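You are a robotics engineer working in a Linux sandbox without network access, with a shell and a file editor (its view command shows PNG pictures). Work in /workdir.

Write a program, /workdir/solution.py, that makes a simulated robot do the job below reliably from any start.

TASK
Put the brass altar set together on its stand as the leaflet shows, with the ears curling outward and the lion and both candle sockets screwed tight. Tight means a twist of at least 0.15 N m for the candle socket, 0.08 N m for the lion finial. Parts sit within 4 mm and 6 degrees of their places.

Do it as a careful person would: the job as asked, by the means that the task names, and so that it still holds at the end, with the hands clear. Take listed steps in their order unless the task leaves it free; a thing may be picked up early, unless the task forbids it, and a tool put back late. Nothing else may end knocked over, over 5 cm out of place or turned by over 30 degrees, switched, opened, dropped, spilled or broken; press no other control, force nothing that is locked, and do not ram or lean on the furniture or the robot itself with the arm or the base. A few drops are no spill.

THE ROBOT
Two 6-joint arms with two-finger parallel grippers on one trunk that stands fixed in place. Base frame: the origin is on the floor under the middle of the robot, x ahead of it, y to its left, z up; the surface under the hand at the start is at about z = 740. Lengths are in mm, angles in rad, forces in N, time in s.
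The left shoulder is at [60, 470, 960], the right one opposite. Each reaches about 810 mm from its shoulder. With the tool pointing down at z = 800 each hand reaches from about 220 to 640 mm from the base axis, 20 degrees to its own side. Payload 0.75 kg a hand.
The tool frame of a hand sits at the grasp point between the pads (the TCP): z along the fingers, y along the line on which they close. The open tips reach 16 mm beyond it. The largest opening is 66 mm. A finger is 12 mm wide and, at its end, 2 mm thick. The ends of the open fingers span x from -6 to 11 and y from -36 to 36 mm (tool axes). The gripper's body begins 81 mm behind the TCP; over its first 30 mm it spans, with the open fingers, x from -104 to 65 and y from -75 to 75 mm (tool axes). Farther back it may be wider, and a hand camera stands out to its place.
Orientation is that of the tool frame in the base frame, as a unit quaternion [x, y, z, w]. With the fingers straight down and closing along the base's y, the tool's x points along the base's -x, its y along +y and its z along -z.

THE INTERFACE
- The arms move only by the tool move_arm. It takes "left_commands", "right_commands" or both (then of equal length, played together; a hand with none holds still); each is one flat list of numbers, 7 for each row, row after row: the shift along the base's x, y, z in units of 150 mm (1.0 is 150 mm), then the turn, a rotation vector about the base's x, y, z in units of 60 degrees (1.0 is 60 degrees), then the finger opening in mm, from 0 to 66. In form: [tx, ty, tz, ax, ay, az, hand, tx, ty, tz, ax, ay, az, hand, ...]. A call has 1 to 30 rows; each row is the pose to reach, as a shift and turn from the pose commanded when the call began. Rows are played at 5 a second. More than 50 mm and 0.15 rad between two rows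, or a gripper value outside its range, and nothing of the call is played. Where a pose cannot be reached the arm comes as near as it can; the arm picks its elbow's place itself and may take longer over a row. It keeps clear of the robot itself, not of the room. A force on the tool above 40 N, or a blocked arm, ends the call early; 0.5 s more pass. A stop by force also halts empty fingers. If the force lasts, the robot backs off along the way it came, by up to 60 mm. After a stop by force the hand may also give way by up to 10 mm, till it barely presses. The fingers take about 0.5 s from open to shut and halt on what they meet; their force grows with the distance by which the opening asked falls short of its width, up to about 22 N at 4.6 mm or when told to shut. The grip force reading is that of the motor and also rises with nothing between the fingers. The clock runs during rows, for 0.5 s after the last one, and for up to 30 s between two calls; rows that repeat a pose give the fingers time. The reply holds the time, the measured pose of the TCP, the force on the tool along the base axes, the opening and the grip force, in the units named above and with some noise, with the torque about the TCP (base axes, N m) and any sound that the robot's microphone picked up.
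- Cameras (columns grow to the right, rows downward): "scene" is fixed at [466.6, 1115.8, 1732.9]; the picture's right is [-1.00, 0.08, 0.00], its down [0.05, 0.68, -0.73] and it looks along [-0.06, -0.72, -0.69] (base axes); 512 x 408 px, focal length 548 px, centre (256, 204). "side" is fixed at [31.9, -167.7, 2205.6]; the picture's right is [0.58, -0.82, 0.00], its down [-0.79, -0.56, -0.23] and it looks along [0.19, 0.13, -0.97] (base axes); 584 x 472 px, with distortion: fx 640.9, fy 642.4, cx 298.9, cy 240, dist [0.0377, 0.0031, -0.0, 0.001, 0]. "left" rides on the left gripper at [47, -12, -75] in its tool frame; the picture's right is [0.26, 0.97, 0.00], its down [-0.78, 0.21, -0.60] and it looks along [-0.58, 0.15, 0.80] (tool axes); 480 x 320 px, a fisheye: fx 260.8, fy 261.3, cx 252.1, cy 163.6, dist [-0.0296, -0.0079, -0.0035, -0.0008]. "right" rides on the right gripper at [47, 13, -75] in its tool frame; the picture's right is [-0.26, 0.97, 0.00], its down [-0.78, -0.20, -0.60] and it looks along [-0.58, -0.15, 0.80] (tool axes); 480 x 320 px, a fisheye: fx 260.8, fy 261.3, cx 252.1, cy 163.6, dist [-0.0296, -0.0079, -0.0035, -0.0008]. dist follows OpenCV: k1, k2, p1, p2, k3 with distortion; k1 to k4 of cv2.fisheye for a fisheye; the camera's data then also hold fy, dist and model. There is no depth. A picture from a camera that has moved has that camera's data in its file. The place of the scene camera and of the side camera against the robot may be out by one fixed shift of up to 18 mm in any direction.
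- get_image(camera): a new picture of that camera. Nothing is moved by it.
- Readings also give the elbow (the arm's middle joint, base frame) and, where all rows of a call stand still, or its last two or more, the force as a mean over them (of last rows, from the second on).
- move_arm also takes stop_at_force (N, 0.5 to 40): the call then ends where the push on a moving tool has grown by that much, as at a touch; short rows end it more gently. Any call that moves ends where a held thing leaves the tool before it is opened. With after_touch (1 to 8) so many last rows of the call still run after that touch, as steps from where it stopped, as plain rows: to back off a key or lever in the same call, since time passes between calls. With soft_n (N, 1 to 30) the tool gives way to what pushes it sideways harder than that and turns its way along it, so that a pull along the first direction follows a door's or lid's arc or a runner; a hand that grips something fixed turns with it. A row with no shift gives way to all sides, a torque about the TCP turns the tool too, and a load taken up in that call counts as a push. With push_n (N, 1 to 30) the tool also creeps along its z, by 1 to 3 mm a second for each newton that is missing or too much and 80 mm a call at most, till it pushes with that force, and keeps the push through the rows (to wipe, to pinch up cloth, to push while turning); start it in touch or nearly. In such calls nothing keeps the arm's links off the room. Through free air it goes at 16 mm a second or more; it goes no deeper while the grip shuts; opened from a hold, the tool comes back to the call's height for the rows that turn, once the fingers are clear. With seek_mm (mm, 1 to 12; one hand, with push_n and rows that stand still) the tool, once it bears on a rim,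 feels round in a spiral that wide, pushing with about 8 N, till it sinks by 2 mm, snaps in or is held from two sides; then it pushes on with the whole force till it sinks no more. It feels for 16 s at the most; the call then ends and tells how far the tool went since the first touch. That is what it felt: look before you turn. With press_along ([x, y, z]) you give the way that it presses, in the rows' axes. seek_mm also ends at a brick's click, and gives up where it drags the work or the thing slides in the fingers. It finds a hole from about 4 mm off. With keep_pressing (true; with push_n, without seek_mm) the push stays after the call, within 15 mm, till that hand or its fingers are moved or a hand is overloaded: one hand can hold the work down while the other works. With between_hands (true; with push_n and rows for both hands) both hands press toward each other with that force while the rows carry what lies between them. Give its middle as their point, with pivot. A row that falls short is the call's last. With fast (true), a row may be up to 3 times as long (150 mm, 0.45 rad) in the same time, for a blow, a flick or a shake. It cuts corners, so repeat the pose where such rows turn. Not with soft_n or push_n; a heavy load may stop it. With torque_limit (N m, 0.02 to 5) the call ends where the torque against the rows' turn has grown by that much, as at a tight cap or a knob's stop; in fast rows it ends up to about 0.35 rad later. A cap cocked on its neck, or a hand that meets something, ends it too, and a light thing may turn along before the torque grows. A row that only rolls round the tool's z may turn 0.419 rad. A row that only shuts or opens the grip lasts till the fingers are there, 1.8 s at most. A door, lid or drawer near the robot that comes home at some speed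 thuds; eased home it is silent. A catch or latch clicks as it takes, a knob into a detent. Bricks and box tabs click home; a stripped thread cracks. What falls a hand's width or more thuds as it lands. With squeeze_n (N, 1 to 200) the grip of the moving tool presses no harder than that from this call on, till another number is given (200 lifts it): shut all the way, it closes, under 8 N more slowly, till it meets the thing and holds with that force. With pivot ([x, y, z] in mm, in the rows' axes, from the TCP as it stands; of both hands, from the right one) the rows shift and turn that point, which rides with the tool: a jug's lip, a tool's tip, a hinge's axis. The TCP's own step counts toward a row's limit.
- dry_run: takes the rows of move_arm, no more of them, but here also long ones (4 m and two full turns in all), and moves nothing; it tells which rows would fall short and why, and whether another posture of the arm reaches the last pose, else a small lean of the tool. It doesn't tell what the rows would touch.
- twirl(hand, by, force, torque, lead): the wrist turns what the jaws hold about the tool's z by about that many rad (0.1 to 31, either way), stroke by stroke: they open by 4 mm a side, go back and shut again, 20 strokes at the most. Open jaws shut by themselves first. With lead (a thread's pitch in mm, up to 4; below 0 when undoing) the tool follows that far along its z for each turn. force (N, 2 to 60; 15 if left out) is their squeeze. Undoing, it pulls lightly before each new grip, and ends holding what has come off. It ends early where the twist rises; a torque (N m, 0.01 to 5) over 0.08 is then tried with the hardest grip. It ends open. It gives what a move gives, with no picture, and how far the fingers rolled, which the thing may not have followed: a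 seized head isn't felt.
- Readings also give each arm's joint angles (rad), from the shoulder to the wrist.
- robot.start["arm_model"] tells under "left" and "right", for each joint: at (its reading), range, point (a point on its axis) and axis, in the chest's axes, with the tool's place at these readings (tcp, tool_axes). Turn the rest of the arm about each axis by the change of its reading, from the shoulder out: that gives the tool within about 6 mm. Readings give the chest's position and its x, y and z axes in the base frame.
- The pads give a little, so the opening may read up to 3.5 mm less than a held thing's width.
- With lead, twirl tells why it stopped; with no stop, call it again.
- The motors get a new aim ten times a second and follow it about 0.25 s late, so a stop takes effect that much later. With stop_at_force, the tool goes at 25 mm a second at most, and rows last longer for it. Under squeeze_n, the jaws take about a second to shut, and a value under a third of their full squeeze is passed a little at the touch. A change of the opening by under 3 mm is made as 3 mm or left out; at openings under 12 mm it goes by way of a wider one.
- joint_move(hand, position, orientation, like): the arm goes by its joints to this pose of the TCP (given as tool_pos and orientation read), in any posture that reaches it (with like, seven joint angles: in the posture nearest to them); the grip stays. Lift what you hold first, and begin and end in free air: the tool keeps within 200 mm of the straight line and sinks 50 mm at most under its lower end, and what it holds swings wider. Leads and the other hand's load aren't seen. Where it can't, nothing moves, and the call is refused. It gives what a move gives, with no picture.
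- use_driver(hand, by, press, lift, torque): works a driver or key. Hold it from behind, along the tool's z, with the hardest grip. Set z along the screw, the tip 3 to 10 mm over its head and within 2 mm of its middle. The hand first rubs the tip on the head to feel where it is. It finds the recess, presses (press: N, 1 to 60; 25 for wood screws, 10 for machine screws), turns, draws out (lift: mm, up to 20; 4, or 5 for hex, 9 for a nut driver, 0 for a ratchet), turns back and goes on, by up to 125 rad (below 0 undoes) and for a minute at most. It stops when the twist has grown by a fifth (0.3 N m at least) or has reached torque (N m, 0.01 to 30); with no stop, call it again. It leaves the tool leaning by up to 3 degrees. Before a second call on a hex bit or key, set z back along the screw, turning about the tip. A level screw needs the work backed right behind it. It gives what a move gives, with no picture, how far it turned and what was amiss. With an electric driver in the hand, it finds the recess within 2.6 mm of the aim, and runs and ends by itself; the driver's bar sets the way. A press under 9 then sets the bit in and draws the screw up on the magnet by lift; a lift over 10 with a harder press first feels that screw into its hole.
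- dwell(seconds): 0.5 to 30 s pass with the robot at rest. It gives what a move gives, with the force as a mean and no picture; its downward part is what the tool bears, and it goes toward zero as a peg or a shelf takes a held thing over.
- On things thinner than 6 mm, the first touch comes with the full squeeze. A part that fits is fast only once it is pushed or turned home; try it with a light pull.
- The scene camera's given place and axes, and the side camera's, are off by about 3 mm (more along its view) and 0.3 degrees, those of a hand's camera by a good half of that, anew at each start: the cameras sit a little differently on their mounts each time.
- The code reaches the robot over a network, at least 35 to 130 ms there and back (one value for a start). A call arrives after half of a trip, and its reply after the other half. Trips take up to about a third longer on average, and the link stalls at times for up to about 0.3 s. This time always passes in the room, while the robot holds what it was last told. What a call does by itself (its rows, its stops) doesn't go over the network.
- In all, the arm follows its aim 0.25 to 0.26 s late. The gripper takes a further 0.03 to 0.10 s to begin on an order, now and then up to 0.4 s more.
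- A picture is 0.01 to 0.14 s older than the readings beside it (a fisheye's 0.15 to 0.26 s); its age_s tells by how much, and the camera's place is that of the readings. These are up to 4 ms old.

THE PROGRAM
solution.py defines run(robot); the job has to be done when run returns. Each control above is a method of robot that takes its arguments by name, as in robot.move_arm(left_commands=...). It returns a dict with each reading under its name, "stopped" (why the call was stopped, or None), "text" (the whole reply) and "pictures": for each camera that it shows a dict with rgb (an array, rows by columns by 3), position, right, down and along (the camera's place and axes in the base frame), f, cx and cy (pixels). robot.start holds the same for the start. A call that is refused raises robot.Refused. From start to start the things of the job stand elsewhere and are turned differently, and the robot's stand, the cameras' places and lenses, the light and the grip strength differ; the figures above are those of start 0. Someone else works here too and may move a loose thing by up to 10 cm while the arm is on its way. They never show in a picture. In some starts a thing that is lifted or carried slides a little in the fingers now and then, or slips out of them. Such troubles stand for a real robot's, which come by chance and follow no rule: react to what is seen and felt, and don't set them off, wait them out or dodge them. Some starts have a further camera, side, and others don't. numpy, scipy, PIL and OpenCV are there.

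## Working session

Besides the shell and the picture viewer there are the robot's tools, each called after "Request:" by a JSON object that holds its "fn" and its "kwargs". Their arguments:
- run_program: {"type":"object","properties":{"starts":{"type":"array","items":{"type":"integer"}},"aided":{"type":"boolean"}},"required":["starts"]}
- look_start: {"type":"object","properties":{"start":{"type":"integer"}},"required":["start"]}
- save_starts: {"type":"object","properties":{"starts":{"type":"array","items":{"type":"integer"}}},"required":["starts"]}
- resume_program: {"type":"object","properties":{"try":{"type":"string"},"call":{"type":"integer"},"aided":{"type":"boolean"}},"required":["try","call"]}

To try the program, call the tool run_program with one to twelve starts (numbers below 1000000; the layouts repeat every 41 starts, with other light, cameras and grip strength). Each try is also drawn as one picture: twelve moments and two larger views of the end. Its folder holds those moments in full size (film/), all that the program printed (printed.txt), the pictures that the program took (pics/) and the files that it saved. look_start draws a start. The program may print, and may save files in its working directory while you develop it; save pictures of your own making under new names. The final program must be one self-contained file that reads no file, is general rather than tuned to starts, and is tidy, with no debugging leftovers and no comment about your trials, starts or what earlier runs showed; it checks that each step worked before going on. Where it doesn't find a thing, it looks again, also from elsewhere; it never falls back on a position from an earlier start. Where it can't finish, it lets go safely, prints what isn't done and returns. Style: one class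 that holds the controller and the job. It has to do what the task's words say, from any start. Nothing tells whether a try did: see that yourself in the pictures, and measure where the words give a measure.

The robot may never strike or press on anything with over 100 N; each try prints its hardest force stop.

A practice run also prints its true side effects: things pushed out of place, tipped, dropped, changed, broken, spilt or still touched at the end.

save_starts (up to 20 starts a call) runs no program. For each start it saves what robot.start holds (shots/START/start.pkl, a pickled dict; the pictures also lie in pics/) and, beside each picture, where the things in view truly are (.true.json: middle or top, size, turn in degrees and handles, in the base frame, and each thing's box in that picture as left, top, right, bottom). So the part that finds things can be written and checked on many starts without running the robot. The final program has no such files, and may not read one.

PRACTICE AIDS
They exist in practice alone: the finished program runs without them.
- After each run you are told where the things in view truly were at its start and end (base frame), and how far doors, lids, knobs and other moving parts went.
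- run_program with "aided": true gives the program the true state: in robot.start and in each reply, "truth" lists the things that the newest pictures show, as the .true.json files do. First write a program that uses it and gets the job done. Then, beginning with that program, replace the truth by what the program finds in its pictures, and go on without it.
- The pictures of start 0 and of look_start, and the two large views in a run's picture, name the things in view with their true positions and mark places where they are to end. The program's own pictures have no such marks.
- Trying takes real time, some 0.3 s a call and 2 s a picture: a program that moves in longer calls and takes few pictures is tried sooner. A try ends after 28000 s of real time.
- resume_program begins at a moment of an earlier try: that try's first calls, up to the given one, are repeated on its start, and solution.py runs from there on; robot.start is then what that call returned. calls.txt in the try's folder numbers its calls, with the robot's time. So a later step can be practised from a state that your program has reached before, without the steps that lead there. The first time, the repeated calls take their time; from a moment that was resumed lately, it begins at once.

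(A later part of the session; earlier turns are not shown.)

```bash
cd /workdir; cat src/d_parts.py
```

```text
from c_arm import *


# ---------------------------------------------------------------- the parts

def bored(profile, bore=4.6, n=36):
    top = profile[-1][1]
    return turned([(bore, 0)] + profile + [(bore, top), (bore - 0.8, top - 1)], n=n)


def grips(point, width, pitches, yaws=(0,), bite=6.0, cost=0.0):
    """Tool poses in a part's frame that pinch it level at a point, which lies bite beyond the TCP."""
    return [Rec(T=at(*point, yaw * DEG) @ pose(turn=(0, -pitch * DEG, 0)) @ DOWN @ at(-2.5, 0, -bite),
                point=np.array(point, float), width=width, cost=cost + 0.5 * (pitch * DEG) ** 2)
            for pitch in pitches for yaw in yaws]


def opening_for(width):
    return min(width + 16, 66)


def lying(shape, dip=0.0, roll=0.0):
    """A part's pose on its side over the origin, with its top dipping so many degrees."""
    T = pose(turn=(0, (90 + dip) * DEG, 0)) @ at(yaw=roll * DEG)
    points = carry(T, shape.V)
    return pose(-np.r_[(points.min(0) + points.max(0))[:2] / 2, points[:, 2].min()]) @ T


def part(pieces, solids, kg=0.0, turns=24, holds=(), sides=(), stands=True, thread=None, drags=()):
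    """A kind of part. It looks the same after each of so many turns; sides are its ways to lie (dip, roll), and
    drags are holds that only serve to slide it along the table."""
    shape = mesh(pieces)
    holds = [hold for hold in holds if clearance(hold.T, GRIPPER_BALLS, solids) > 4]
    spots = np.r_[shape.V, shape.V[shape.Q].mean(1)]
    balls, apart = [], np.full(len(spots), np.inf)
    while len(balls) < 20 or apart.max() > 16 and len(balls) < 70:
        balls.append(np.r_[spots[apart.argmax()], 3.0])
        apart = np.minimum(apart, length(spots - balls[-1][:3]))
    rests = [np.eye(4)] * stands + [lying(shape, *side) for side in sides]
    return Rec(mesh=shape, solids=solids, kg=kg, turns=turns, holds=holds, drags=holds + list(drags), thread=thread,
               balls=np.array(balls), rests=rests, footing=length(carry(rests[0], shape.V)[:, :2]).max())


def threaded(twist, press, height, width, bite, flats=None):
    """A part that is tight at a twist (N m). It is pressed down (N, at first and at most) and turned by a grip at a
    height, at best with the fingers on flats at these angles."""
    return Rec(twist=twist, press=press, flats=flats,
               holds=grips((0, 0, height), width, (0, 8, 15, 25, 35, 45, 55, -8, -15, -25, -35, -45), bite=bite))


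STAND_FLOOR, STAND_TOP, STICK_X, ROD_TOP = 24.2, 31.0, 138.2, 163.8
EAR_BAND = [(-4.5, 0, 4.5, 0), (-4.5, 19.3, 4.5, 19.3), (-6.1, 19.9, 7, 19.4), (0, 38.5, 13.8, 35.6),
            (2.3, 45.7, 13.7, 45.7), (1.2, 57.2, 12.4, 56.9), (4.1, 69, 14.8, 65.8), (11.9, 82.4, 16.8, 70),
            (19.5, 84.7, 22.7, 67.7), (28.1, 82.2, 29.4, 72.9)]
FINGER_RINGS = [(-80.3, -14.1, 15.8, 7.9, 29), (-60.7, -16, 20.2, 6.4, 26.1), (-50.3, -23.8, 29.9, 6, 25.6),
                (-35.2, -19.1, 19.3, 4.9, 22.8), (-26.2, -16, 17.3, 4.1, 19.8), (16, -1.1, 8.8, 0, 1.5)]
FINGERS = [mesh([loft([[(x1, s * y1, z), (x0, s * y1, z), (x0, s * y0, z), (x1, s * y0, z)][::s]
                       for z, x0, x1, y0, y1 in FINGER_RINGS], DARK)]) for s in (1, -1)]
ANY_PITCH = (-90, -75, -60, -45, -30, -15, 0, 15, 30, 45, 60, 75, 90)

KINDS = {
    "stand": part(
        [boxy([(1, 1, 11), (190, 58, 11), (190, 58, STAND_TOP), (175, 41, STAND_TOP)], WOOD, capped=False),
         boxy([(97, 54, STAND_TOP), (43.2, 32.2, STAND_TOP), (43.2, 32.2, STAND_FLOOR), (1, 1, STAND_FLOOR)],
              [WOOD, WOOD, RED], capped=False)]
        + [turned([(52, STAND_TOP), (37.4, STAND_TOP), (37.4, STAND_FLOOR), (1, STAND_FLOOR)], [WOOD, WOOD, RED], 48,
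                  at(x), False) for x in (-STICK_X, STICK_X)],
        [solid(190, 58, 0, STAND_TOP)], turns=2),
    "rack": part([boxy([(100, 30, 0), (100, 30, 24)], PINE)], [solid(100, 30, 0, 24)], turns=2),
    "burner": part(
        [boxy([(41.1, 30.2, 0), (41.1, 30.2, 9)]),
         boxy([(29.9, 16.9, 34.8, 11.9), (42.2, 30.8, 36.6, 15.5), (50.6, 33.1, 53.4, 21), (52.8, 36.4, 62.8, 22.5),
               (49.6, 33.7, 73, 21.3), (38.5, 26.1, 87.7, 16.8), (38.6, 26.2, 97.3, 16.2), (40.2, 27.6, 100.9, 17.3),
               (40.6, 28, 102.6, 18.7), (35.9, 25, 102.7, 16.2), (34.8, 24.6, 86.4, 14.6)])]
        + [boxy([(9, 7.8, 54.3), (9, 7.8, 76.9), (5.5, 4.7, 76.9), (5.5, 4.7, 60)], place=at(x)) for x in (-59.2, 59.2)]
        + [turned([(5.2, 9), (5.2, 35)], n=12, place=at(x, y)) for x in (-30, 30) for y in (-20, 20)],
        [solid(41, 30, 0, 40), solid(53, 36.5, 36, 78, 21), solid(41, 28, 78, 103, 16), solid(68, 8, 54, 77)],
        0.5, 2, grips((0, 0, 95), 56, (-55, -45, -30, -15, 0, 15, 30, 45, 55, 65), bite=6),
        drags=grips((37.5, 0, 95), 5, (-60, -50, -35, -20, 0, 20, 35, 50, 60), (90, 270), 9, 1.0)
        + grips((61, 0, 67), 16, (30, 45, 60, 75), (180,), 11, 1.0)),
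    "ear": part(
        [loft([[(x1, 3.8, z1), (x0, 3.8, z0), (x0, -3.8, z0), (x1, -3.8, z1)] for x0, z0, x1, z1 in EAR_BAND], BRASS)],
        [solid(10, 4, 0, 66, x=4), solid(13, 4, 66, 85, x=16)],
        0.06, 1, grips((6.5, 0, 55), 7.5, ANY_PITCH, (0, 180), 8) + grips((10, 0, 69), 7.5, ANY_PITCH, (0, 180), 8, 0.7)
        + grips((3.5, 0, 27), 7.5, (-135, -110, -90, -70, 70, 90, 110, 135), (0, 180), 8, 0.3)
        + grips((7, 0, 52), 11.5, (-120, -105, -90, -75, -60, 60, 75, 90, 105, 120), (90, 270), 14, 1.5),
        [(0, 90), (0, -90)], stands=False),
    "lid": part(
        [boxy([(35, 23, 0, 14.8), (35, 23.5, 5.9, 13), (39.6, 27.2, 6, 17.3), (40.6, 28.1, 15.8, 18.6),
               (35.4, 23.9, 20.3, 14.4), (27.4, 19.2, 28.4, 12), (13.2, 11.9, 33.9, 6.7)]),
         turned([(2.1, 30), (2.1, 42.6)], STEEL, 12)],
        [solid(41, 28, 0, 19, 16), solid(29, 20, 19, 33, 12), drum(3, 33, 43)],
        0.12, 2, grips((0, 0, 13.5), 56, (-45, -30, -15, 0, 15, 30, 45, 55), bite=12)
        + grips((0, 0, 40), 4, (-45, -30, 0, 30, 45, 60), range(0, 180, 20), 14, 2.0)),
    "lion": part(
        [turned([(3.5, 4), (3.8, 0), (13.8, 0), (13.8, 9.5)]), blob((-3.5, 0, 18.7), (12.1, 9, 7.8), 1.6),
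         blob((3.4, 0, 25.5), (8.7, 8.6, 9.1)), blob((4.2, 0, 37.5), (9.5, 9.6, 11.5), -2.4),
         blob((12.5, 0, 36.9), (5.7, 5, 4.1)), blob((-12.5, 0, 28.6), (3.8, 3.7, 10.6))]
        + [blob((5.2, y, 48.1), (2.3, 2.3, 2.3)) for y in (-7.8, 7.8)]
        + [loft([circle(2.5, 9.5, 12) + (10.9, y, 0), circle(2.5, 27, 12) + (7.9, y, 0)], BRASS) for y in (-6.1, 6.1)],
        [drum(14, 0, 10), solid(17, 10, 10, 50, 9, x=1)],
        0.08, 1, grips((0, 0, 6), 27.6, (-135, -110, -90, -75, -60, -50, -40, -32, 32, 40, 50, 60, 75, 90, 110, 135),
                       (60, 75, 90, 105, 120, 240, 255, 270, 285, 300), 10)
        + grips((0, 0, 5.5), 26, (-45, -30, -15, 0, 15, 30, 45, 60), (-22.5, 22.5, 157.5, 202.5), 12.5),
        [(7.5, 90), (7.5, -90)], thread=threaded(0.08, (11, 14), 5.5, 27, 12.5, np.array([-22.5, 22.5]) * DEG)),
    "foot": part(
        [turned([(35, 0), (36, 8.5), (32, 8.7), (32.5, 12.1), (27.2, 15.4), (19, 21.6), (12.6, 29.4), (12.2, 35.7),
                 (13.2, 37.6), (14.3, 40), (13.4, 41.8)], n=48), turned([(2.8, 38), (2.8, ROD_TOP)], STEEL, 16)],
        [drum(36, 0, 14), drum(22, 14, 24), drum(14.5, 24, 42), drum(3, 42, 164)],
        0.3, 24, grips((0, 0, 100), 6, ANY_PITCH, bite=8) + grips((0, 0, 37), 27, ANY_PITCH, bite=10)
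        + grips((0, 0, 125), 6, (-75, -68, -60, 60, 68, 75), bite=11, cost=0.5), [(11.4, 0)]),
    "baluster": part(
        [bored([(13.4, 0), (14.7, 1.9), (17.5, 6.3), (19.8, 12.2), (20.5, 17.1), (19.2, 23.9), (16.8, 29.1),
                (12.6, 36.5), (11.9, 42.1), (12.5, 46)])],
        [drum(20.5, 0, 30), drum(14, 30, 46)],
        0.15, 24, grips((0, 0, 20), 41, ANY_PITCH, bite=8) + grips((0, 0, 41), 25, ANY_PITCH, bite=10), [(10, 0)]),
    "catcher": part(
        [bored([(11.9, 0), (19.6, 3), (31.1, 8.2), (42.4, 12.2), (42.7, 13.3), (30, 9.1), (18, 6), (10.2, 6.6),
                (10.4, 22.6), (12, 25.1), (12.6, 26)], n=48)],
        [drum(20, 0, 7), drum(43, 7, 13.5), drum(12.6, 13, 26)],
        0.12, 24, grips((0, 0, 20), 23, (-45, -30, -15, 0, 15, 30, 45, 55), bite=10)),
    "sleeve": part(
        [bored([(12.4, 0), (12.5, 3.6), (9.2, 7.8), (9.8, 16.5), (11.9, 19.7), (9.1, 25.1), (10.3, 32.6),
                (11.8, 36.3), (12.5, 40)])],
        [drum(12.5, 0, 40)], 0.06, 24, grips((0, 0, 24), 23, ANY_PITCH, bite=8), [(0, 0)]),
    "socket": part(
        [turned([(12.4, 0), (13.4, 11.8), (12.3, 13.5), (13.1, 29.6), (15.2, 31.6), (15.6, 32), (10.3, 32),
                 (10.3, 15)])],
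        [drum(13.5, 0, 29), drum(15.6, 29, 32)], 0.06, 24, grips((0, 0, 19), 27, ANY_PITCH, bite=9), [(-4, 0)],
        thread=threaded(0.15, (10, 28), 20, 28, 11)),
    "candle": part(
        [turned([(7.8, 0), (7.8, 65.6), (3.1, 71.9)], RED, 24)],
        [drum(8, 0, 76)], 0.015, 24,
        grips((0, 0, 52), 16, ANY_PITCH, bite=8) + grips((0, 0, 31), 16, (-105, -90, -75, -60, 60, 75, 90, 105), bite=8),
        [(0, 0)]),
}
RACK_SLOTS = [("candle", -80), ("ear", -32.3), ("ear", 23.6), ("candle", 80)]
RACK_FLOOR = 5.0


def seats_on(stand):
    """The parts' places in the leaflet's order. A part enters its seat from rise above it, has some play there, and
    stays at rest above it until it is screwed down."""
    def seat(kind, base, T, rise, play, rest=0.0):
        seats.append(Rec(kind=kind, base=base, T=T, rise=rise, play=play, rest=rest, thing=None, done=False))
        return seats[-1]

    seats, ground = [], Rec(thing=stand, base=None, done=True)
    burner = seat("burner", ground, at(z=STAND_FLOOR), 6.8, 1.5)
    for yaw in (0, np.pi):
        seat("ear", burner, at(yaw=yaw) @ at(59.2, 0, 58.8), 18.2, 0.8)
    seat("lion", seat("lid", burner, at(z=96.4), 6.2, 1.0), at(z=34.6), 8.0, 0.6, 6.2)
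    feet = [seat("foot", ground, at(x, 0, STAND_FLOOR), 6.8, 1.0) for x in (-STICK_X, STICK_X)]
    for kind, z in (("baluster", 41.8), ("catcher", 87.8), ("sleeve", 113.8)):
        for foot in feet:
            seat(kind, foot, at(z=z), ROD_TOP - z, 0.8)
    for socket in [seat("socket", foot, at(z=153.8), ROD_TOP - 153.8, 0.6, 3.8) for foot in feet]:
        seat("candle", socket, at(z=15), 17, 1.2)
    return seats
```

```bash
cd /workdir; sed -n 1,290p src/e_job.py
```

```text
from b_see import *
from d_parts import *

# ---------------------------------------------------------------- the controller and the job

ARM_DOUBT = np.r_[np.array([1.2, 0.6, 0.7, 3.2, 2.5, 3.0]) * DEG, spread((0.4, 0.5, 0.05), (7, 3.5, 1.2)),
                  spread(0.25, (1.5, 1.5, 2.8))]  # joints' zeros, the shoulder's mount, the camera's mount
ROUNDING = 0.032 * DEG  # of the joints' readings
COUNTS = {"stand": 1, "rack": 1, "burner": 1, "ear": 2, "lid": 1, "lion": 1, "foot": 2, "baluster": 2, "catcher": 2,
          "sleeve": 2, "socket": 2, "candle": 2}
RELAY_COST = 2.5
MISHAPS = 4
PADS = at(2.5, 0, 10)
SLIDE = spread((2, 15, 3), (7, 0.7, 7))  # how far a thing may shift between the pads
CELL = 4.0
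GRID = np.stack(np.meshgrid(np.arange(100, 1000, CELL), np.arange(-700, 850, CELL), indexing="ij"), -1)


class AltarJob:
    """Holds what is known of the arms and the parts, moves the arms and does the job."""

    def __init__(self, robot):
        self.robot = robot
        self.rng = np.random.default_rng(1)
        self.arms = [Rec(hand=hand, span=np.arange(24) + 24 * i, error=np.zeros(24), held=None, hold=None,
                         read=np.zeros(6), opening=66.0, press=0.0, way_out=[], trim=np.zeros(12),
                         trim_cov=np.diag(np.full(18, 0.07 * DEG) ** 2))
                     for i, hand in enumerate(HANDS)]
        kinds = [kind for kind, count in COUNTS.items() for _ in range(count)]
        self.things = [Rec(kind=kind, form=KINDS[kind], span=np.arange(6) + 48 + 6 * i, T=np.eye(4), holder=None,
                           lost=True, seat=None, fit=None, proof=0.0, missed=0) for i, kind in enumerate(kinds)]
        self.cov = np.diag(np.r_[ARM_DOUBT, np.zeros(6), ARM_DOUBT, np.zeros(6), np.ones(6 * len(kinds))] ** 2)
        self.stand, self.rack = self.things[:2]
        self.seats = seats_on(self.stand)
        self.room, self.bare, self.ghosts, self.shunned = None, None, [], []
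        self.note(robot.start)
        for arm in self.arms:
            arm.mount = inverse(self.tool(arm)) @ read_camera(robot.start["pictures"][arm.hand]).given
            self.forget_aim(arm)

    def all_of(self, kind):
        return [thing for thing in self.things if thing.kind == kind]

    # ------------------------------------------------------------ readings and motion

    def note(self, reply):
        """Keeps the readings of a reply. The tool's place refines the rounded joint angles."""
        for arm in self.arms:
            q = np.array(reply[arm.hand + "_joint angles"])[JOINTS] * SENSE[arm.hand]
            if abs(q - arm.read).max() > 0.04 * DEG:
                links = frames(SHOULDER[arm.hand], q)
                J = (adjoint(pose(-links[-1][:3, 3])) @ joint_twists(links))[3:]
                miss = np.array(reply[arm.hand + "_tool_pos"]) - links[-1][:3, 3]
                arm.read, arm.q = q, q + J.T @ np.linalg.solve(J @ J.T + 1e5 * np.eye(3), miss)
                self.new_stance(arm)
            arm.gap, arm.squeeze = reply[arm.hand + "_finger_gap"], reply[arm.hand + "_grip_force"]
            arm.force = np.array(reply.get(arm.hand + "_mean force", reply[arm.hand + "_ft_force"]))
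            arm.torque = np.array(reply[arm.hand + "_torque"])
        return reply

    def new_stance(self, arm):
        """Forgets what pictures have told of the rounding of an arm's readings."""
        span = arm.span[18:]
        arm.error[18:], self.cov[span], self.cov[:, span] = 0, 0, 0
        self.cov[span, span] = ROUNDING ** 2

    def links(self, arm, q=None, error=None):
        """Where the links truly are at these readings."""
        error = arm.error if error is None else error
        return frames(SHOULDER[arm.hand] @ nudge(error[6:12]), (arm.q if q is None else q) + error[:6] + error[18:])

    def tool(self, arm, q=None):
        return self.links(arm, q)[-1]

    def joints(self, arm, T):
        """The readings at which the tool truly has these poses."""
        return joints_for(inverse(SHOULDER[arm.hand] @ nudge(arm.error[6:12])) @ T, 1) - arm.error[:6]

    def where(self, thing):
        return thing.T if thing.holder is None else self.tool(thing.holder) @ thing.T

    def give(self, arm, q):
        """How far the joints sag at these angles, and how far they trail their aim when they slide."""
        torques = weight_torques(q, (arm.held.form.kg if arm.held else 0.0) - arm.press / 9.81)
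        return SAG * torques + arm.trim[:6], np.maximum(friction_band(torques) + arm.trim[6:], 0.03 * DEG)

    def aimed(self, arm):
        """The joint angles that the motors aim at."""
        options = [joints_for(inverse(SHOULDER[arm.hand]) @ arm.aim, flip) for flip in (1, -1)]
        q = min(options, key=lambda option: abs(option - arm.q).sum())
        swing = q[3] - arm.q[3] if abs(arm.q[4]) < 8 * DEG else 0.0
        return q + np.array([0, 0, 0, -1, 0, 1]) * swing

    def send(self, arm, aims, opening=None, **options):
        """Plays tool poses, as the robot reckons them, row by row. Returns why it stopped, if it did."""
        arm.opening = arm.opening if opening is None else float(np.clip(opening, 0, 66))
        for first in range(0, len(aims), 30):
            chunk = aims[first:first + 30]
            rows = np.c_[(chunk[:, :3, 3] - arm.aim[:3, 3]) / 150,
                         twist_of(chunk @ inverse(arm.aim))[:, :3] / (60 * DEG), np.full(len(chunk), arm.opening)]
            reply = self.note(self.robot.move_arm(**{arm.hand + "_commands": rows.ravel().tolist()}, **options))
            arm.aim = chunk[-1]
            if reply["stopped"] or "out of reach" in reply["text"]:
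                self.forget_aim(arm)
                self.say("stopped:", (reply["stopped"] or reply["text"].split("out of reach")[1])[:90])  # dev
                if arm.held and "left the tool" in reply["text"]:
                    self.note(self.robot.dwell(seconds=1.0))
                self.check_grip(arm)
                return reply["stopped"] or "out of reach"
        self.check_grip(arm)
        return None

    def check_grip(self, arm):
        thing = arm.held
        if thing and arm.gap < 0.3 * arm.hold.width:
            thing.T, thing.holder, thing.lost, arm.held = self.where(thing), None, True, None
            raise RuntimeError(f"the {thing.kind} slipped out of the fingers")

    def forget_aim(self, arm):
        """After a call that moved the aim by itself, takes it to be where the arm would rest as it stands."""
        arm.press = 0.0
        arm.aim = frames(SHOULDER[arm.hand], arm.q - self.give(arm, arm.q)[0])[-1]
        arm.trim_cov[12:, 12:] += np.diag(spread(1.0, 5.0) ** 2)

    def play(self, arm, path, opening=None, learn=True, rest=2, **options):
        """Takes the joints through rows of angles, aiming past them by their sag and friction."""
        path = np.r_[arm.q[None], path]
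        sag, band = self.give(arm, path)
        sides = [np.clip((self.aimed(arm) - arm.q + sag[0]) / band[0], -1, 1)]
        for step in np.diff(path, axis=0):
            sides.append(np.clip(sides[-1] + step / (0.07 * DEG), -1, 1))
        aims = frames(SHOULDER[arm.hand], (path - sag + np.array(sides) * band)[1:])[-1]
        lead = twist_of(inverse(arm.aim) @ aims[0])
        extra = int(max(length(lead[:3]) / 0.14, length(lead[3:]) / 45))
        aims = np.r_[between(arm.aim, aims[0], np.arange(1, extra + 1) / (extra + 1)), aims, aims[[-1] * rest]]
        stopped = self.send(arm, aims, opening, **options)
        arm.trim_cov[:6, :6] += np.diag(np.minimum(0.002 * abs(path[-1] - path[0]) + 0.005 * DEG, 0.07 * DEG) ** 2)
        if learn and not stopped and abs(arm.q - path[-1]).max() < 5 * DEG:
            sliding = (abs(sides[-1]) > 0.99) & (abs(path[-1] - path[max(0, len(path) - 4)]) > 0.25 * DEG)
            self.learn(arm, arm.q - path[-1], sides[-1], np.where(sliding, 0.04 * DEG, 0.6 * band[-1]))
        return stopped

    def learn(self, arm, miss, sides, loose):
        """Corrects the joints' sag and friction, and the aim that the robot holds, by how far a move missed."""
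        links = frames(SHOULDER[arm.hand], arm.q)
        J = adjoint(pose(-links[-1][:3, 3])) @ joint_twists(links)
        J[:3] = links[-1][:3, :3].T @ J[:3]
        spill = np.linalg.pinv(J)
        H = np.c_[np.eye(6), -np.diag(sides), spill]
        noise = spill * spread(0.13, 0.45) ** 2 @ spill.T + np.diag(loose ** 2)
        gain = arm.trim_cov @ H.T @ np.linalg.inv(H @ arm.trim_cov @ H.T + noise)
        change = gain @ miss
        arm.trim, arm.aim = arm.trim + change[:12], pose(change[15:]) @ arm.aim @ pose(turn=change[12:15])
        arm.trim_cov -= gain @ H @ arm.trim_cov

    def paced(self, arm, way, speed):
        """Rows along a dense way of joint angles, at a speed in mm a row, eased at both ends."""
        poses = self.tool(arm, way)
        moves = twist_of(inverse(poses[:-1]) @ poses[1:])
        effort = np.max([length(moves[:, 3:]), 310 * length(moves[:, :3]), 200 * abs(np.diff(way, axis=0)).max(1)], 0)
        marks = np.r_[0, np.cumsum(effort + 1e-6)]
        count = 1
        while True:
            pace = np.minimum(np.minimum(0.4 * np.arange(1, count + 1), 0.2 * np.arange(count, 0, -1) ** 1.5), 1)
            if pace.sum() * speed >= marks[-1]:
                spots = np.cumsum(pace) / pace.sum() * marks[-1]
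                return np.stack([np.interp(spots, marks, column) for column in way.T], -1)
            count += 1

    def line(self, arm, *goals, speed=20.0, **options):
        """Takes the tool straight from each true pose to the next."""
        poses = [between(*ends, np.linspace(0, 1, 25)) for ends in zip((self.tool(arm), *goals), goals)]
        way = np.unwrap(self.joints(arm, np.concatenate(poses)), axis=0)
        return self.play(arm, self.paced(arm, np.clip(way, LOWER, UPPER), speed), **options)

    def swing(self, arm, stops, speed=36.0, **options):
        """Takes the joints straight from each set of angles to the next."""
        stops = np.array([arm.q, *stops])
        marks = np.linspace(0, len(stops) - 1, 60 * len(stops))
        way = np.stack([np.interp(marks, np.arange(len(stops)), column) for column in stops.T], -1)
        stopped = self.play(arm, self.paced(arm, way, speed), **options)
        if not stopped and abs(arm.q - stops[-1]).max() > 25 * DEG:
            self.say("REPOSE", arm.q / DEG, stops / DEG)  # dev
            self.repose(arm, stops[-1])
        return stopped

    def repose(self, arm, q):
        """Goes to these joint angles where rows have left the wrist in another posture."""
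        T, like = frames(SHOULDER[arm.hand], q)[-1], np.zeros(7)
        like[JOINTS] = q * SENSE[arm.hand]
        try:
            self.note(self.robot.joint_move(hand=arm.hand, position=T[:3, 3].tolist(), like=like.tolist(),
                                            orientation=Rotation.from_matrix(T[:3, :3]).as_quat().tolist()))
        except self.robot.Refused:
            return
        arm.aim = T
        self.play(arm, q[None], learn=False, rest=2)

    def fingers(self, arm, opening, rows=3, **options):
        return self.send(arm, arm.aim[None].repeat(rows, 0), opening, **options)

    # ------------------------------------------------------------ the filter

    def picture(self, arm):
        cam = read_camera(self.robot.get_image(camera=arm.hand)["pictures"][arm.hand])
        links = frames(SHOULDER[arm.hand], arm.q)
        J = adjoint(inverse(links[-1])) @ joint_twists(links) / spread(0.03, 0.1)[:, None]
        miss = twist_of(inverse(links[-1]) @ cam.given @ inverse(arm.mount)) / spread(0.03, 0.1)
        arm.q = arm.q + np.linalg.solve(J.T @ J + np.eye(6) / (0.05 * DEG) ** 2, J.T @ miss)
        cam.arm, cam.stances = arm, [Rec(arm=a, q=a.q, gap=a.gap, read=a.read) for a in (arm, self.other(arm))]
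        return self.pose_camera(cam)

    def pose_camera(self, cam, without=None):
        """Gives a picture its camera's true pose, and the bodies that may hide something in it."""
        tools = [self.tool(stance.arm, stance.q) for stance in cam.stances]
        cam.T = tools[0] @ cam.arm.mount @ nudge(cam.arm.error[12:18])
        back = inverse(cam.T)
        cam.bodies = [(finger, back @ tool @ at(y=side * stance.gap / 2))
                      for tool, stance in zip(tools, cam.stances) for finger, side in zip(FINGERS, (1, -1))]
        cam.bodies += [(t.form.mesh, back @ self.where(t)) for t in self.things if not t.lost and t is not without]
        return cam

    def put(self, thing, T, doubt, holder=None, frame=None):
        """Sets a thing's pose, in the base frame or in a tool's, and the doubt of it in a frame."""
        frame = pose(carry(T, thing.form.mesh.middle * UP)) if frame is None else frame
        A = adjoint(inverse(T) @ frame) * doubt
        self.cov[thing.span], self.cov[:, thing.span] = 0, 0
        self.cov[np.ix_(thing.span, thing.span)] = A @ A.T + 1e-12 * np.eye(6)
        thing.T, thing.holder, thing.lost, thing.missed = T, holder, False, 0

    def loosen(self, things, doubt, frame=None):
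        """Allows that some things have moved a little as one, in a frame or about the foot of the first."""
        frame = pose(things[0].T[:3, 3]) if frame is None else frame
        A = np.concatenate([adjoint(inverse(thing.T) @ frame) * doubt for thing in things])
        span = np.concatenate([thing.span for thing in things])
        self.cov[np.ix_(span, span)] += A @ A.T

    def belief(self):
        return self.cov.copy(), [arm.error.copy() for arm in self.arms], [(thing.T, thing.fit) for thing in self.things]

    def believe(self, belief):
        self.cov = belief[0].copy()
        for arm, error in zip(self.arms, belief[1]):
            arm.error = error.copy()
        for thing, entry in zip(self.things, belief[2]):
            thing.T, thing.fit = entry

    def in_view(self, cam, things, y):
        """The fingers and things in the camera's frame after the change y of the filter's state and of each body's
        own misfit; and how their twists follow y."""
        arm, carriers, entries = cam.arm, {None: (np.eye(4), np.zeros((6, len(y))))}, []
        for stance in cam.stances:
            hand, span = stance.arm.hand, stance.arm.span
            links, moves = self.links(stance.arm, stance.q, stance.arm.error + y[span]), np.zeros((6, len(y)))
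            moves[:, span[:6]] = moves[:, span[18:]] = joint_twists(links)
            moves[:, span[6:12]] = adjoint(SHOULDER[hand])
            carriers[hand] = links[-1], moves
            entries += [(finger, hand, at(y=side * stance.gap / 2), None) for finger, side in zip(FINGERS, (1, -1))]
        entries += [(t.form.mesh, t.holder and t.holder.hand, t.T @ nudge(y[t.span]), t.span) for t in things]
        tool, eye_moves = carriers[arm.hand][0], carriers[arm.hand][1].copy()
        eye = tool @ arm.mount @ nudge((arm.error + y[arm.span])[12:18])
        eye_moves[:, arm.span[12:18]] = adjoint(eye)
        bodies, blocks = [], []
        for index, (shape, hand, T, span) in enumerate(entries):
            T, own = carriers[hand][0] @ T, len(self.cov) + 6 * index + np.arange(6)
            block = adjoint(inverse(T)) @ (carriers[hand][1] - eye_moves)
            block[:, own] = np.eye(6)
            if span is not None:
                block[:, span] = np.eye(6)
            bodies.append((shape, inverse(eye) @ T @ nudge(y[own])))
            blocks.append(block)
        return bodies, np.concatenate(blocks)

    @staticmethod
    def misfit(cam, shape, T, floor):
        """The covariance of the twist by which a body's outline may seem to be off in one picture."""
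        sight = shape.middle - inverse(T)[:3, 3]
        pixel = length(sight) / cam.f[0]
        shift = floor + 0.2 * pixel
        A = adjoint(pose(shape.middle)) * np.r_[np.full(3, shift / shape.radius), np.full(3, shift)]
        depth = np.r_[0, 0, 0, sight * 0.25 * pixel / shape.radius]
        return A @ A.T + np.outer(depth, depth)

    def absorb(self, cam, only=None, turn=(0, 0, 0), with_fingers=False):
        """Corrects the arms' errors and the things' poses by the edges in a picture, or by those of some things."""
        stale = cam.stances[0].read is not cam.arm.read
        if stale:
            self.new_stance(cam.arm)
        self.pose_camera(cam)
        things = [thing for thing in self.things if not thing.lost]
```

```bash
cd /workdir; sed -n 290,520p src/e_job.py
```

```text
        things = [thing for thing in self.things if not thing.lost]
        size, count = len(self.cov), len(things) + 4
        self.cov[cam.arm.span[:18], cam.arm.span[:18]] += (0.006 * ARM_DOUBT) ** 2
        prior = block_diag(self.cov, *[self.misfit(cam, *body, 0.08 if index > 3 else 0.8)
                                       for index, body in enumerate(cam.bodies)])
        y = np.zeros(len(prior))
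        y[cam.arm.span[12:15]] = turn
        wanted = [k for k, thing in enumerate(things, 4) if only is None or any(thing is other for other in only)]
        for index in wanted:
            things[index - 4].fit = None
        for reach, lenient, shrink in ((12, 0.05, (1, 0.7, 0.5)), (7, 0.15, (0.4, 0.25, 0.15)), (4, 0.3, (0.1, 0, 0))):
            bodies, A = self.in_view(cam, things, y)
            e = visible_edges(cam, bodies, [0, 1] * with_fingers + wanted)
            if e is None:
                return
            find_edges(cam, e, reach, lenient)
            J = np.zeros((len(e.x), count, 6))
            J[np.arange(len(e.x)), e.body] = np.c_[cross(e.x, e.normal), e.normal] / e.size[:, None]
            J, spread_of = J.reshape(len(e.x), -1), prior @ A.T
            S, start = A @ spread_of, A @ y
            wide = np.minimum(np.sqrt(((J @ S) * J).sum(1)) * 1.5, 6.0)
            worth = np.minimum(1, (60 + 0.1 * np.bincount(e.body)) / (np.bincount(e.body) + 1))[e.body]  # errors are shared
            for share in shrink:
                sigma = np.hypot(share * wide, 0.9)
                offsets, trust = match(e, J @ (A @ y - start), sigma)
                weighted = J.T * worth * trust / sigma ** 2
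                solver = np.linalg.inv(np.eye(len(S)) + weighted @ J @ S)
                y = spread_of @ (solver @ (weighted @ (offsets + J @ start)))
        self.cov -= spread_of[:size] @ solver @ weighted @ J @ spread_of[:size].T
        self.cov = (self.cov + self.cov.T) / 2
        for arm in self.arms:
            arm.error = arm.error + y[arm.span]
        for index, thing in enumerate(things, 4):
            thing.T = thing.T @ nudge(y[thing.span])
            mine = some(e, (e.body == index) & e.marked)
            if len(mine.x) >= 12:
                gain, seen = contrast(cam, mine, bodies[index][1], 1.7 * np.median(mine.size))
                thing.fit = gain / seen if seen >= max(12, len(mine.x) / 2) else None
        if stale:
            self.new_stance(cam.arm)
        self.pose_camera(cam)

    # ------------------------------------------------------------ finding things

    def ground(self, spots):
        """The height of the table, or of the stand on it, at some spots."""
        local = carry(inverse(self.stand.T), np.concatenate([spots, 0 * spots[..., :1]], -1))
        return TABLE_Z + STAND_TOP * ((abs(local[..., :2]) < (190, 58)).all(-1) & (not self.stand.lost))

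    def table_map(self, cams, stuffs, height):
        """For each cell at a height over the ground: in how many pictures it shows the stuffs, and is in view."""
        points = np.concatenate([GRID, self.ground(GRID)[..., None] + height], -1)
        like, free = np.zeros((2, len(cams), *GRID.shape[:2]), np.float32)
        for k, cam in enumerate(cams):
            X = carry(inverse(cam.T), points)
            uv = project(cam, X)
            free[k] = open_at(cam, uv) & (length(X) < 2.6 * (cam.T[2, 3] - TABLE_Z))
            like[k] = sum(stuff_at(cam, stuff, uv) for stuff in stuffs) * free[k]
        likely = like.sum(0) > 0.25 * free.sum(0)
        for k, cam in enumerate(cams):
            asked = likely & (free[k] > 0)
            X = carry(inverse(cam.T), points[asked])
            depth, stuff = first_hit(cam.bodies[2:], unit(X))
            free[k][asked] = (depth > length(X)) & ~np.isin(stuff, stuffs)
        return (like * free).sum(0), free.sum(0)

    def blobs(self, cams, stuffs, height, split):
        """The patches of some stuffs that no known thing accounts for, or their lobes."""
        shown, seen = self.table_map(cams, stuffs, height)
        mask = ndimage.binary_opening(shown > (0.5 if split else 0.62) * seen + 0.1, np.ones((2, 2)))
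        labels, count = ndimage.label(mask)
        if split and count:
            depth = ndimage.gaussian_filter(ndimage.distance_transform_edt(mask), 1.0)
            peaks, count = ndimage.label(mask & (depth == ndimage.maximum_filter(depth, 5)))
            labels = peaks[tuple(ndimage.distance_transform_edt(peaks == 0, return_indices=True)[1])] * mask
        found = [GRID[labels == k] for k in range(1, count + 1)]
        return [Rec(cells=cells, middle=cells.mean(0)) for cells in found if len(cells) > 6]

    def best_views(self, cams, point, count):
        """The pictures that show a point from nearest."""
        def rank(cam):
            X = carry(inverse(cam.T), point + 22 * np.r_[np.eye(3), -np.eye(3)[:2]])
            return length(X).mean() / (open_at(cam, project(cam, X)).mean() ** 3 + 1e-3)

        return [cam for cam in sorted(cams, key=rank)[:count] if rank(cam) < 2500]

    def recognise(self, cams, form, middle, reach=14.0):
        """The best pose of a kind of part at rest near a spot, and its score."""
        tries = []
        for rest in form.rests:
            upright = lean_of(rest) < 0.1
            steps = 1 if upright and form.turns > 2 else 10 // (form.turns if upright else 1)
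            for step in range(steps):
                frame = at(*middle, self.ground(middle), step * 36 * DEG)
                wide = spread((0, 0, 22 * (steps > 1)), (reach, reach, 0))
                tries.append(best_pose(cams[:3], form.mesh, frame @ rest, frame, wide, self.rng, 2, 120) + (wide,))
        refined = [best_pose(cams, form.mesh, T, pose(carry(T, form.mesh.middle)), 0.4 * wide, self.rng, 3, 100)
                   for T, _, wide in sorted(tries, key=lambda entry: -entry[1])[:2]]
        return max(refined, key=lambda entry: entry[1])

    def search(self, cams, split=False):
        """Looks in these pictures for the things that are lost. A tall thing that is seen from one side only
        stands at the near end of its patch."""
        for stuffs, height in (((PINE, RED), 20), ((BRASS,), 7), ((RED,), 6)):
            wanted = [t for t in self.things if t.lost and np.bincount(t.form.mesh.stuff).argmax() == stuffs[0]]
            offers = []
            for blob in self.blobs([self.pose_camera(cam) for cam in cams], stuffs, height, split) if wanted else []:
                blob.views = self.best_views(cams, np.r_[blob.middle, self.ground(blob.middle) + 15], 5)
                for kind in sorted({thing.kind for thing in wanted}) if blob.views else []:
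                    size = np.prod(np.ptp(KINDS[kind].mesh.V[:, :2], axis=0)) / CELL ** 2
                    nearest = np.argsort(sum(length(blob.cells - cam.T[:2, 3]) for cam in blob.views))
                    spots = [blob.middle, blob.cells[nearest[:int(0.7 * size)]].mean(0)]
                    if (0.5 if kind == "rack" else 0.15) < len(blob.cells) / size < 6:
                        offers += [(*self.recognise(blob.views, KINDS[kind], spot), kind, blob)
                                   for spot in spots[:1 + (length(spots[0] - spots[1]) > 12)]]
            for T, score, kind, blob in sorted(offers, key=lambda offer: -offer[1]):
                thing = next((t for t in wanted if t.lost and t.kind == kind), None)
                if thing and score > 0.4 and blob.views and self.confirm(blob.views, thing, T):
                    blob.views = []
            if PINE in stuffs and not self.rack.lost and any(t.lost for t in self.all_of("ear") + self.all_of("candle")):
                self.fill_rack(cams)

    def confirm(self, cams, thing, T):
        """Takes a lost thing to rest at about a pose, if the edges in these pictures bear that out."""
        before = self.belief()
        self.set_down(thing, T, 3.0)
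        for cam in cams:
            self.absorb(cam, [thing])
        thing.lost = self.borne_out(cams, thing) < 0.3
        T = thing.T
        self.believe(before)
        if not thing.lost:
            self.set_down(thing, T, 2.0)
        return not thing.lost

    def borne_out(self, cams, thing):
        return np.mean([support(self.pose_camera(cam, thing), thing.form.mesh, self.where(thing)) for cam in cams])

    def set_down(self, thing, T, doubt):
        """Notes that a thing rests at a pose, to within so many mm sideways."""
        upright = lean_of(T) < 0.1
        yaw = 0.01 if upright and thing.form.turns > 2 else min(2 * doubt / thing.form.mesh.radius / DEG, 8)
        tilt = 0.15 if upright else 4
        self.put(thing, T, spread((tilt, tilt, yaw), (doubt, doubt, 0.15 if upright else 1.0)), frame=pose(T[:3, 3]))

    def fill_rack(self, cams):
        """Finds which way round the rack stands and what stands in its slots."""
        views = self.best_views([self.pose_camera(cam) for cam in cams], carry(self.rack.T, (0, 0, 50)), 5)
        options = []
        for R in (self.rack.T, self.rack.T @ at(yaw=np.pi)):
            found = []
            for kind, x in RACK_SLOTS:
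                slot = R @ at(x, 0, RACK_FLOOR)
                if any(not t.lost and length(self.where(t)[:3, 3] - slot[:3, 3]) < 5 for t in self.all_of(kind)):
                    found.append((slot, 1.0, slot, None))
                    continue
                found.append(max((best_pose(views, KINDS[kind].mesh, slot @ at(yaw=yaw), slot, spread(1, (3, 3, 0)),
                                            self.rng, 2, 60) + (slot @ at(yaw=yaw), kind) for yaw in (0, np.pi)),
                                 key=lambda entry: entry[1]))
            options.append((sum(entry[1] for entry in found), found))
        for _, score, slot, kind in max(options, key=lambda option: option[0])[1]:
            thing = next((t for t in self.all_of(kind) if t.lost), None)
            if thing and score > 0.2:
                self.put(thing, slot, spread((2, 2, 3 if kind == "ear" else 0.01), (2, 2, 0.2)), frame=slot)

    def find_stand(self, cams):
        """Finds the stand in pictures whose cameras are not yet known well, and from it the arms' errors."""
        stand, (shown, seen) = self.stand, self.table_map(cams, (WOOD, RED), STAND_TOP)
        share = (shown / (seen + 1)).astype(np.float32)
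        best = (0, None)
        for yaw in np.arange(0, 180, 5) * DEG:
            spots = abs(np.stack(np.mgrid[-50:51, -50:51], -1) * CELL @ at(yaw=yaw)[:2, :2])
            votes = cv2.filter2D(share, -1, (spots < (190, 58)).all(-1).astype(np.float32), borderType=0)
            if votes.max() > best[0]:
                best = (votes.max(), at(*GRID[np.unravel_index(votes.argmax(), votes.shape)], TABLE_Z, yaw))
        if best[1] is None:
            return False
        self.set_down(stand, best[1], 25.0)
        good = 0
        for cam in sorted(cams, key=lambda cam: -self.share_in_view(cam, stand)):
            if self.share_in_view(cam, stand) > 0.35:
                self.pose_camera(cam, stand)
                doubt = np.sqrt(np.diag(self.cov)[cam.arm.span[3:6]].sum()) / DEG
                T, score = best_pose([cam], stand.form.mesh, stand.T, cam.T, spread(min(3 * doubt + 2, 13), 0),
                                     self.rng, 5, 900)
                if score > 0.35:
                    self.absorb(cam, None, twist_of(inverse(cam.T) @ stand.T @ inverse(T) @ cam.T)[:3], True)
                    good += (stand.fit or 0) > 0.5
        return good >= 4

    def share_in_view(self, cam, thing):
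        points = carry(inverse(self.pose_camera(cam).T) @ thing.T, thing.form.balls[:, :3])
        return open_at(cam, project(cam, points)).mean()

    def reabsorb(self, cams):
        """Fits everything to these pictures anew, starting from what is known."""
        self.cov[:48], self.cov[:, :48] = 0, 0
        self.cov[:48, :48] = np.diag(np.tile(np.r_[0.4 * ARM_DOUBT, np.full(6, ROUNDING)], 2) ** 2)
        for thing in self.things:
            if not thing.lost:
                self.loosen([thing], spread((0, 0, 1 if thing.form.turns <= 2 else 0), (2, 2, 0)))
        for cam in cams:
            self.absorb(cam, with_fingers=True)

    def map_room(self, cams):
        """Finds where the table is bare, and how far each spot over it is from things that aren't of the job."""
        cells = GRID[::2, ::2]
        levels = (np.arange(42) + 0.5) * 2 * CELL
        points = np.concatenate([cells, np.full(cells.shape[:2] + (1,), TABLE_Z)], -1)

        def sight(spots):
            shown, seen = np.zeros(spots.shape[:-1]), np.zeros(spots.shape[:-1])
            for cam in cams:
                uv = project(cam, carry(inverse(cam.T), spots))
                free = open_at(cam, uv) & (stuff_at(cam, BRASS, uv) < 0.5)
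                shown, seen = shown + free * (stuff_at(cam, TEAL, uv) > 0.7), seen + free
            return shown > np.minimum(0.3 * seen, 1), seen

        bare, seen = sight(points)
        hull = cv2.convexHull(np.argwhere(ndimage.binary_opening(bare, iterations=4))[:, ::-1].astype(np.int32))
        table = cv2.fillConvexPoly(np.zeros(bare.shape, np.uint8), hull, 1) > 0
        apart = clearance(pose(points + 5 * UP), np.zeros((1, 4)), self.solids(), 60.0)
        covered = ndimage.binary_opening(~bare & (seen > 1) & (apart > 10), np.ones((3, 3)))
        taken = ndimage.binary_opening(ndimage.binary_erosion(table, iterations=3) & covered & (apart > 30), iterations=2)
        taken = ndimage.binary_dilation(taken, iterations=4, mask=covered)
        filled = np.zeros(bare.shape + levels.shape, bool)
        filled[taken] = np.cumsum(sight(points[taken][:, None] + levels[:, None] * UP)[0], axis=1) < 2
        self.room = ndimage.distance_transform_edt(~filled, 2 * CELL).astype(np.float32)
        self.bare = ndimage.distance_transform_edt(table & ~taken, 2 * CELL)
```

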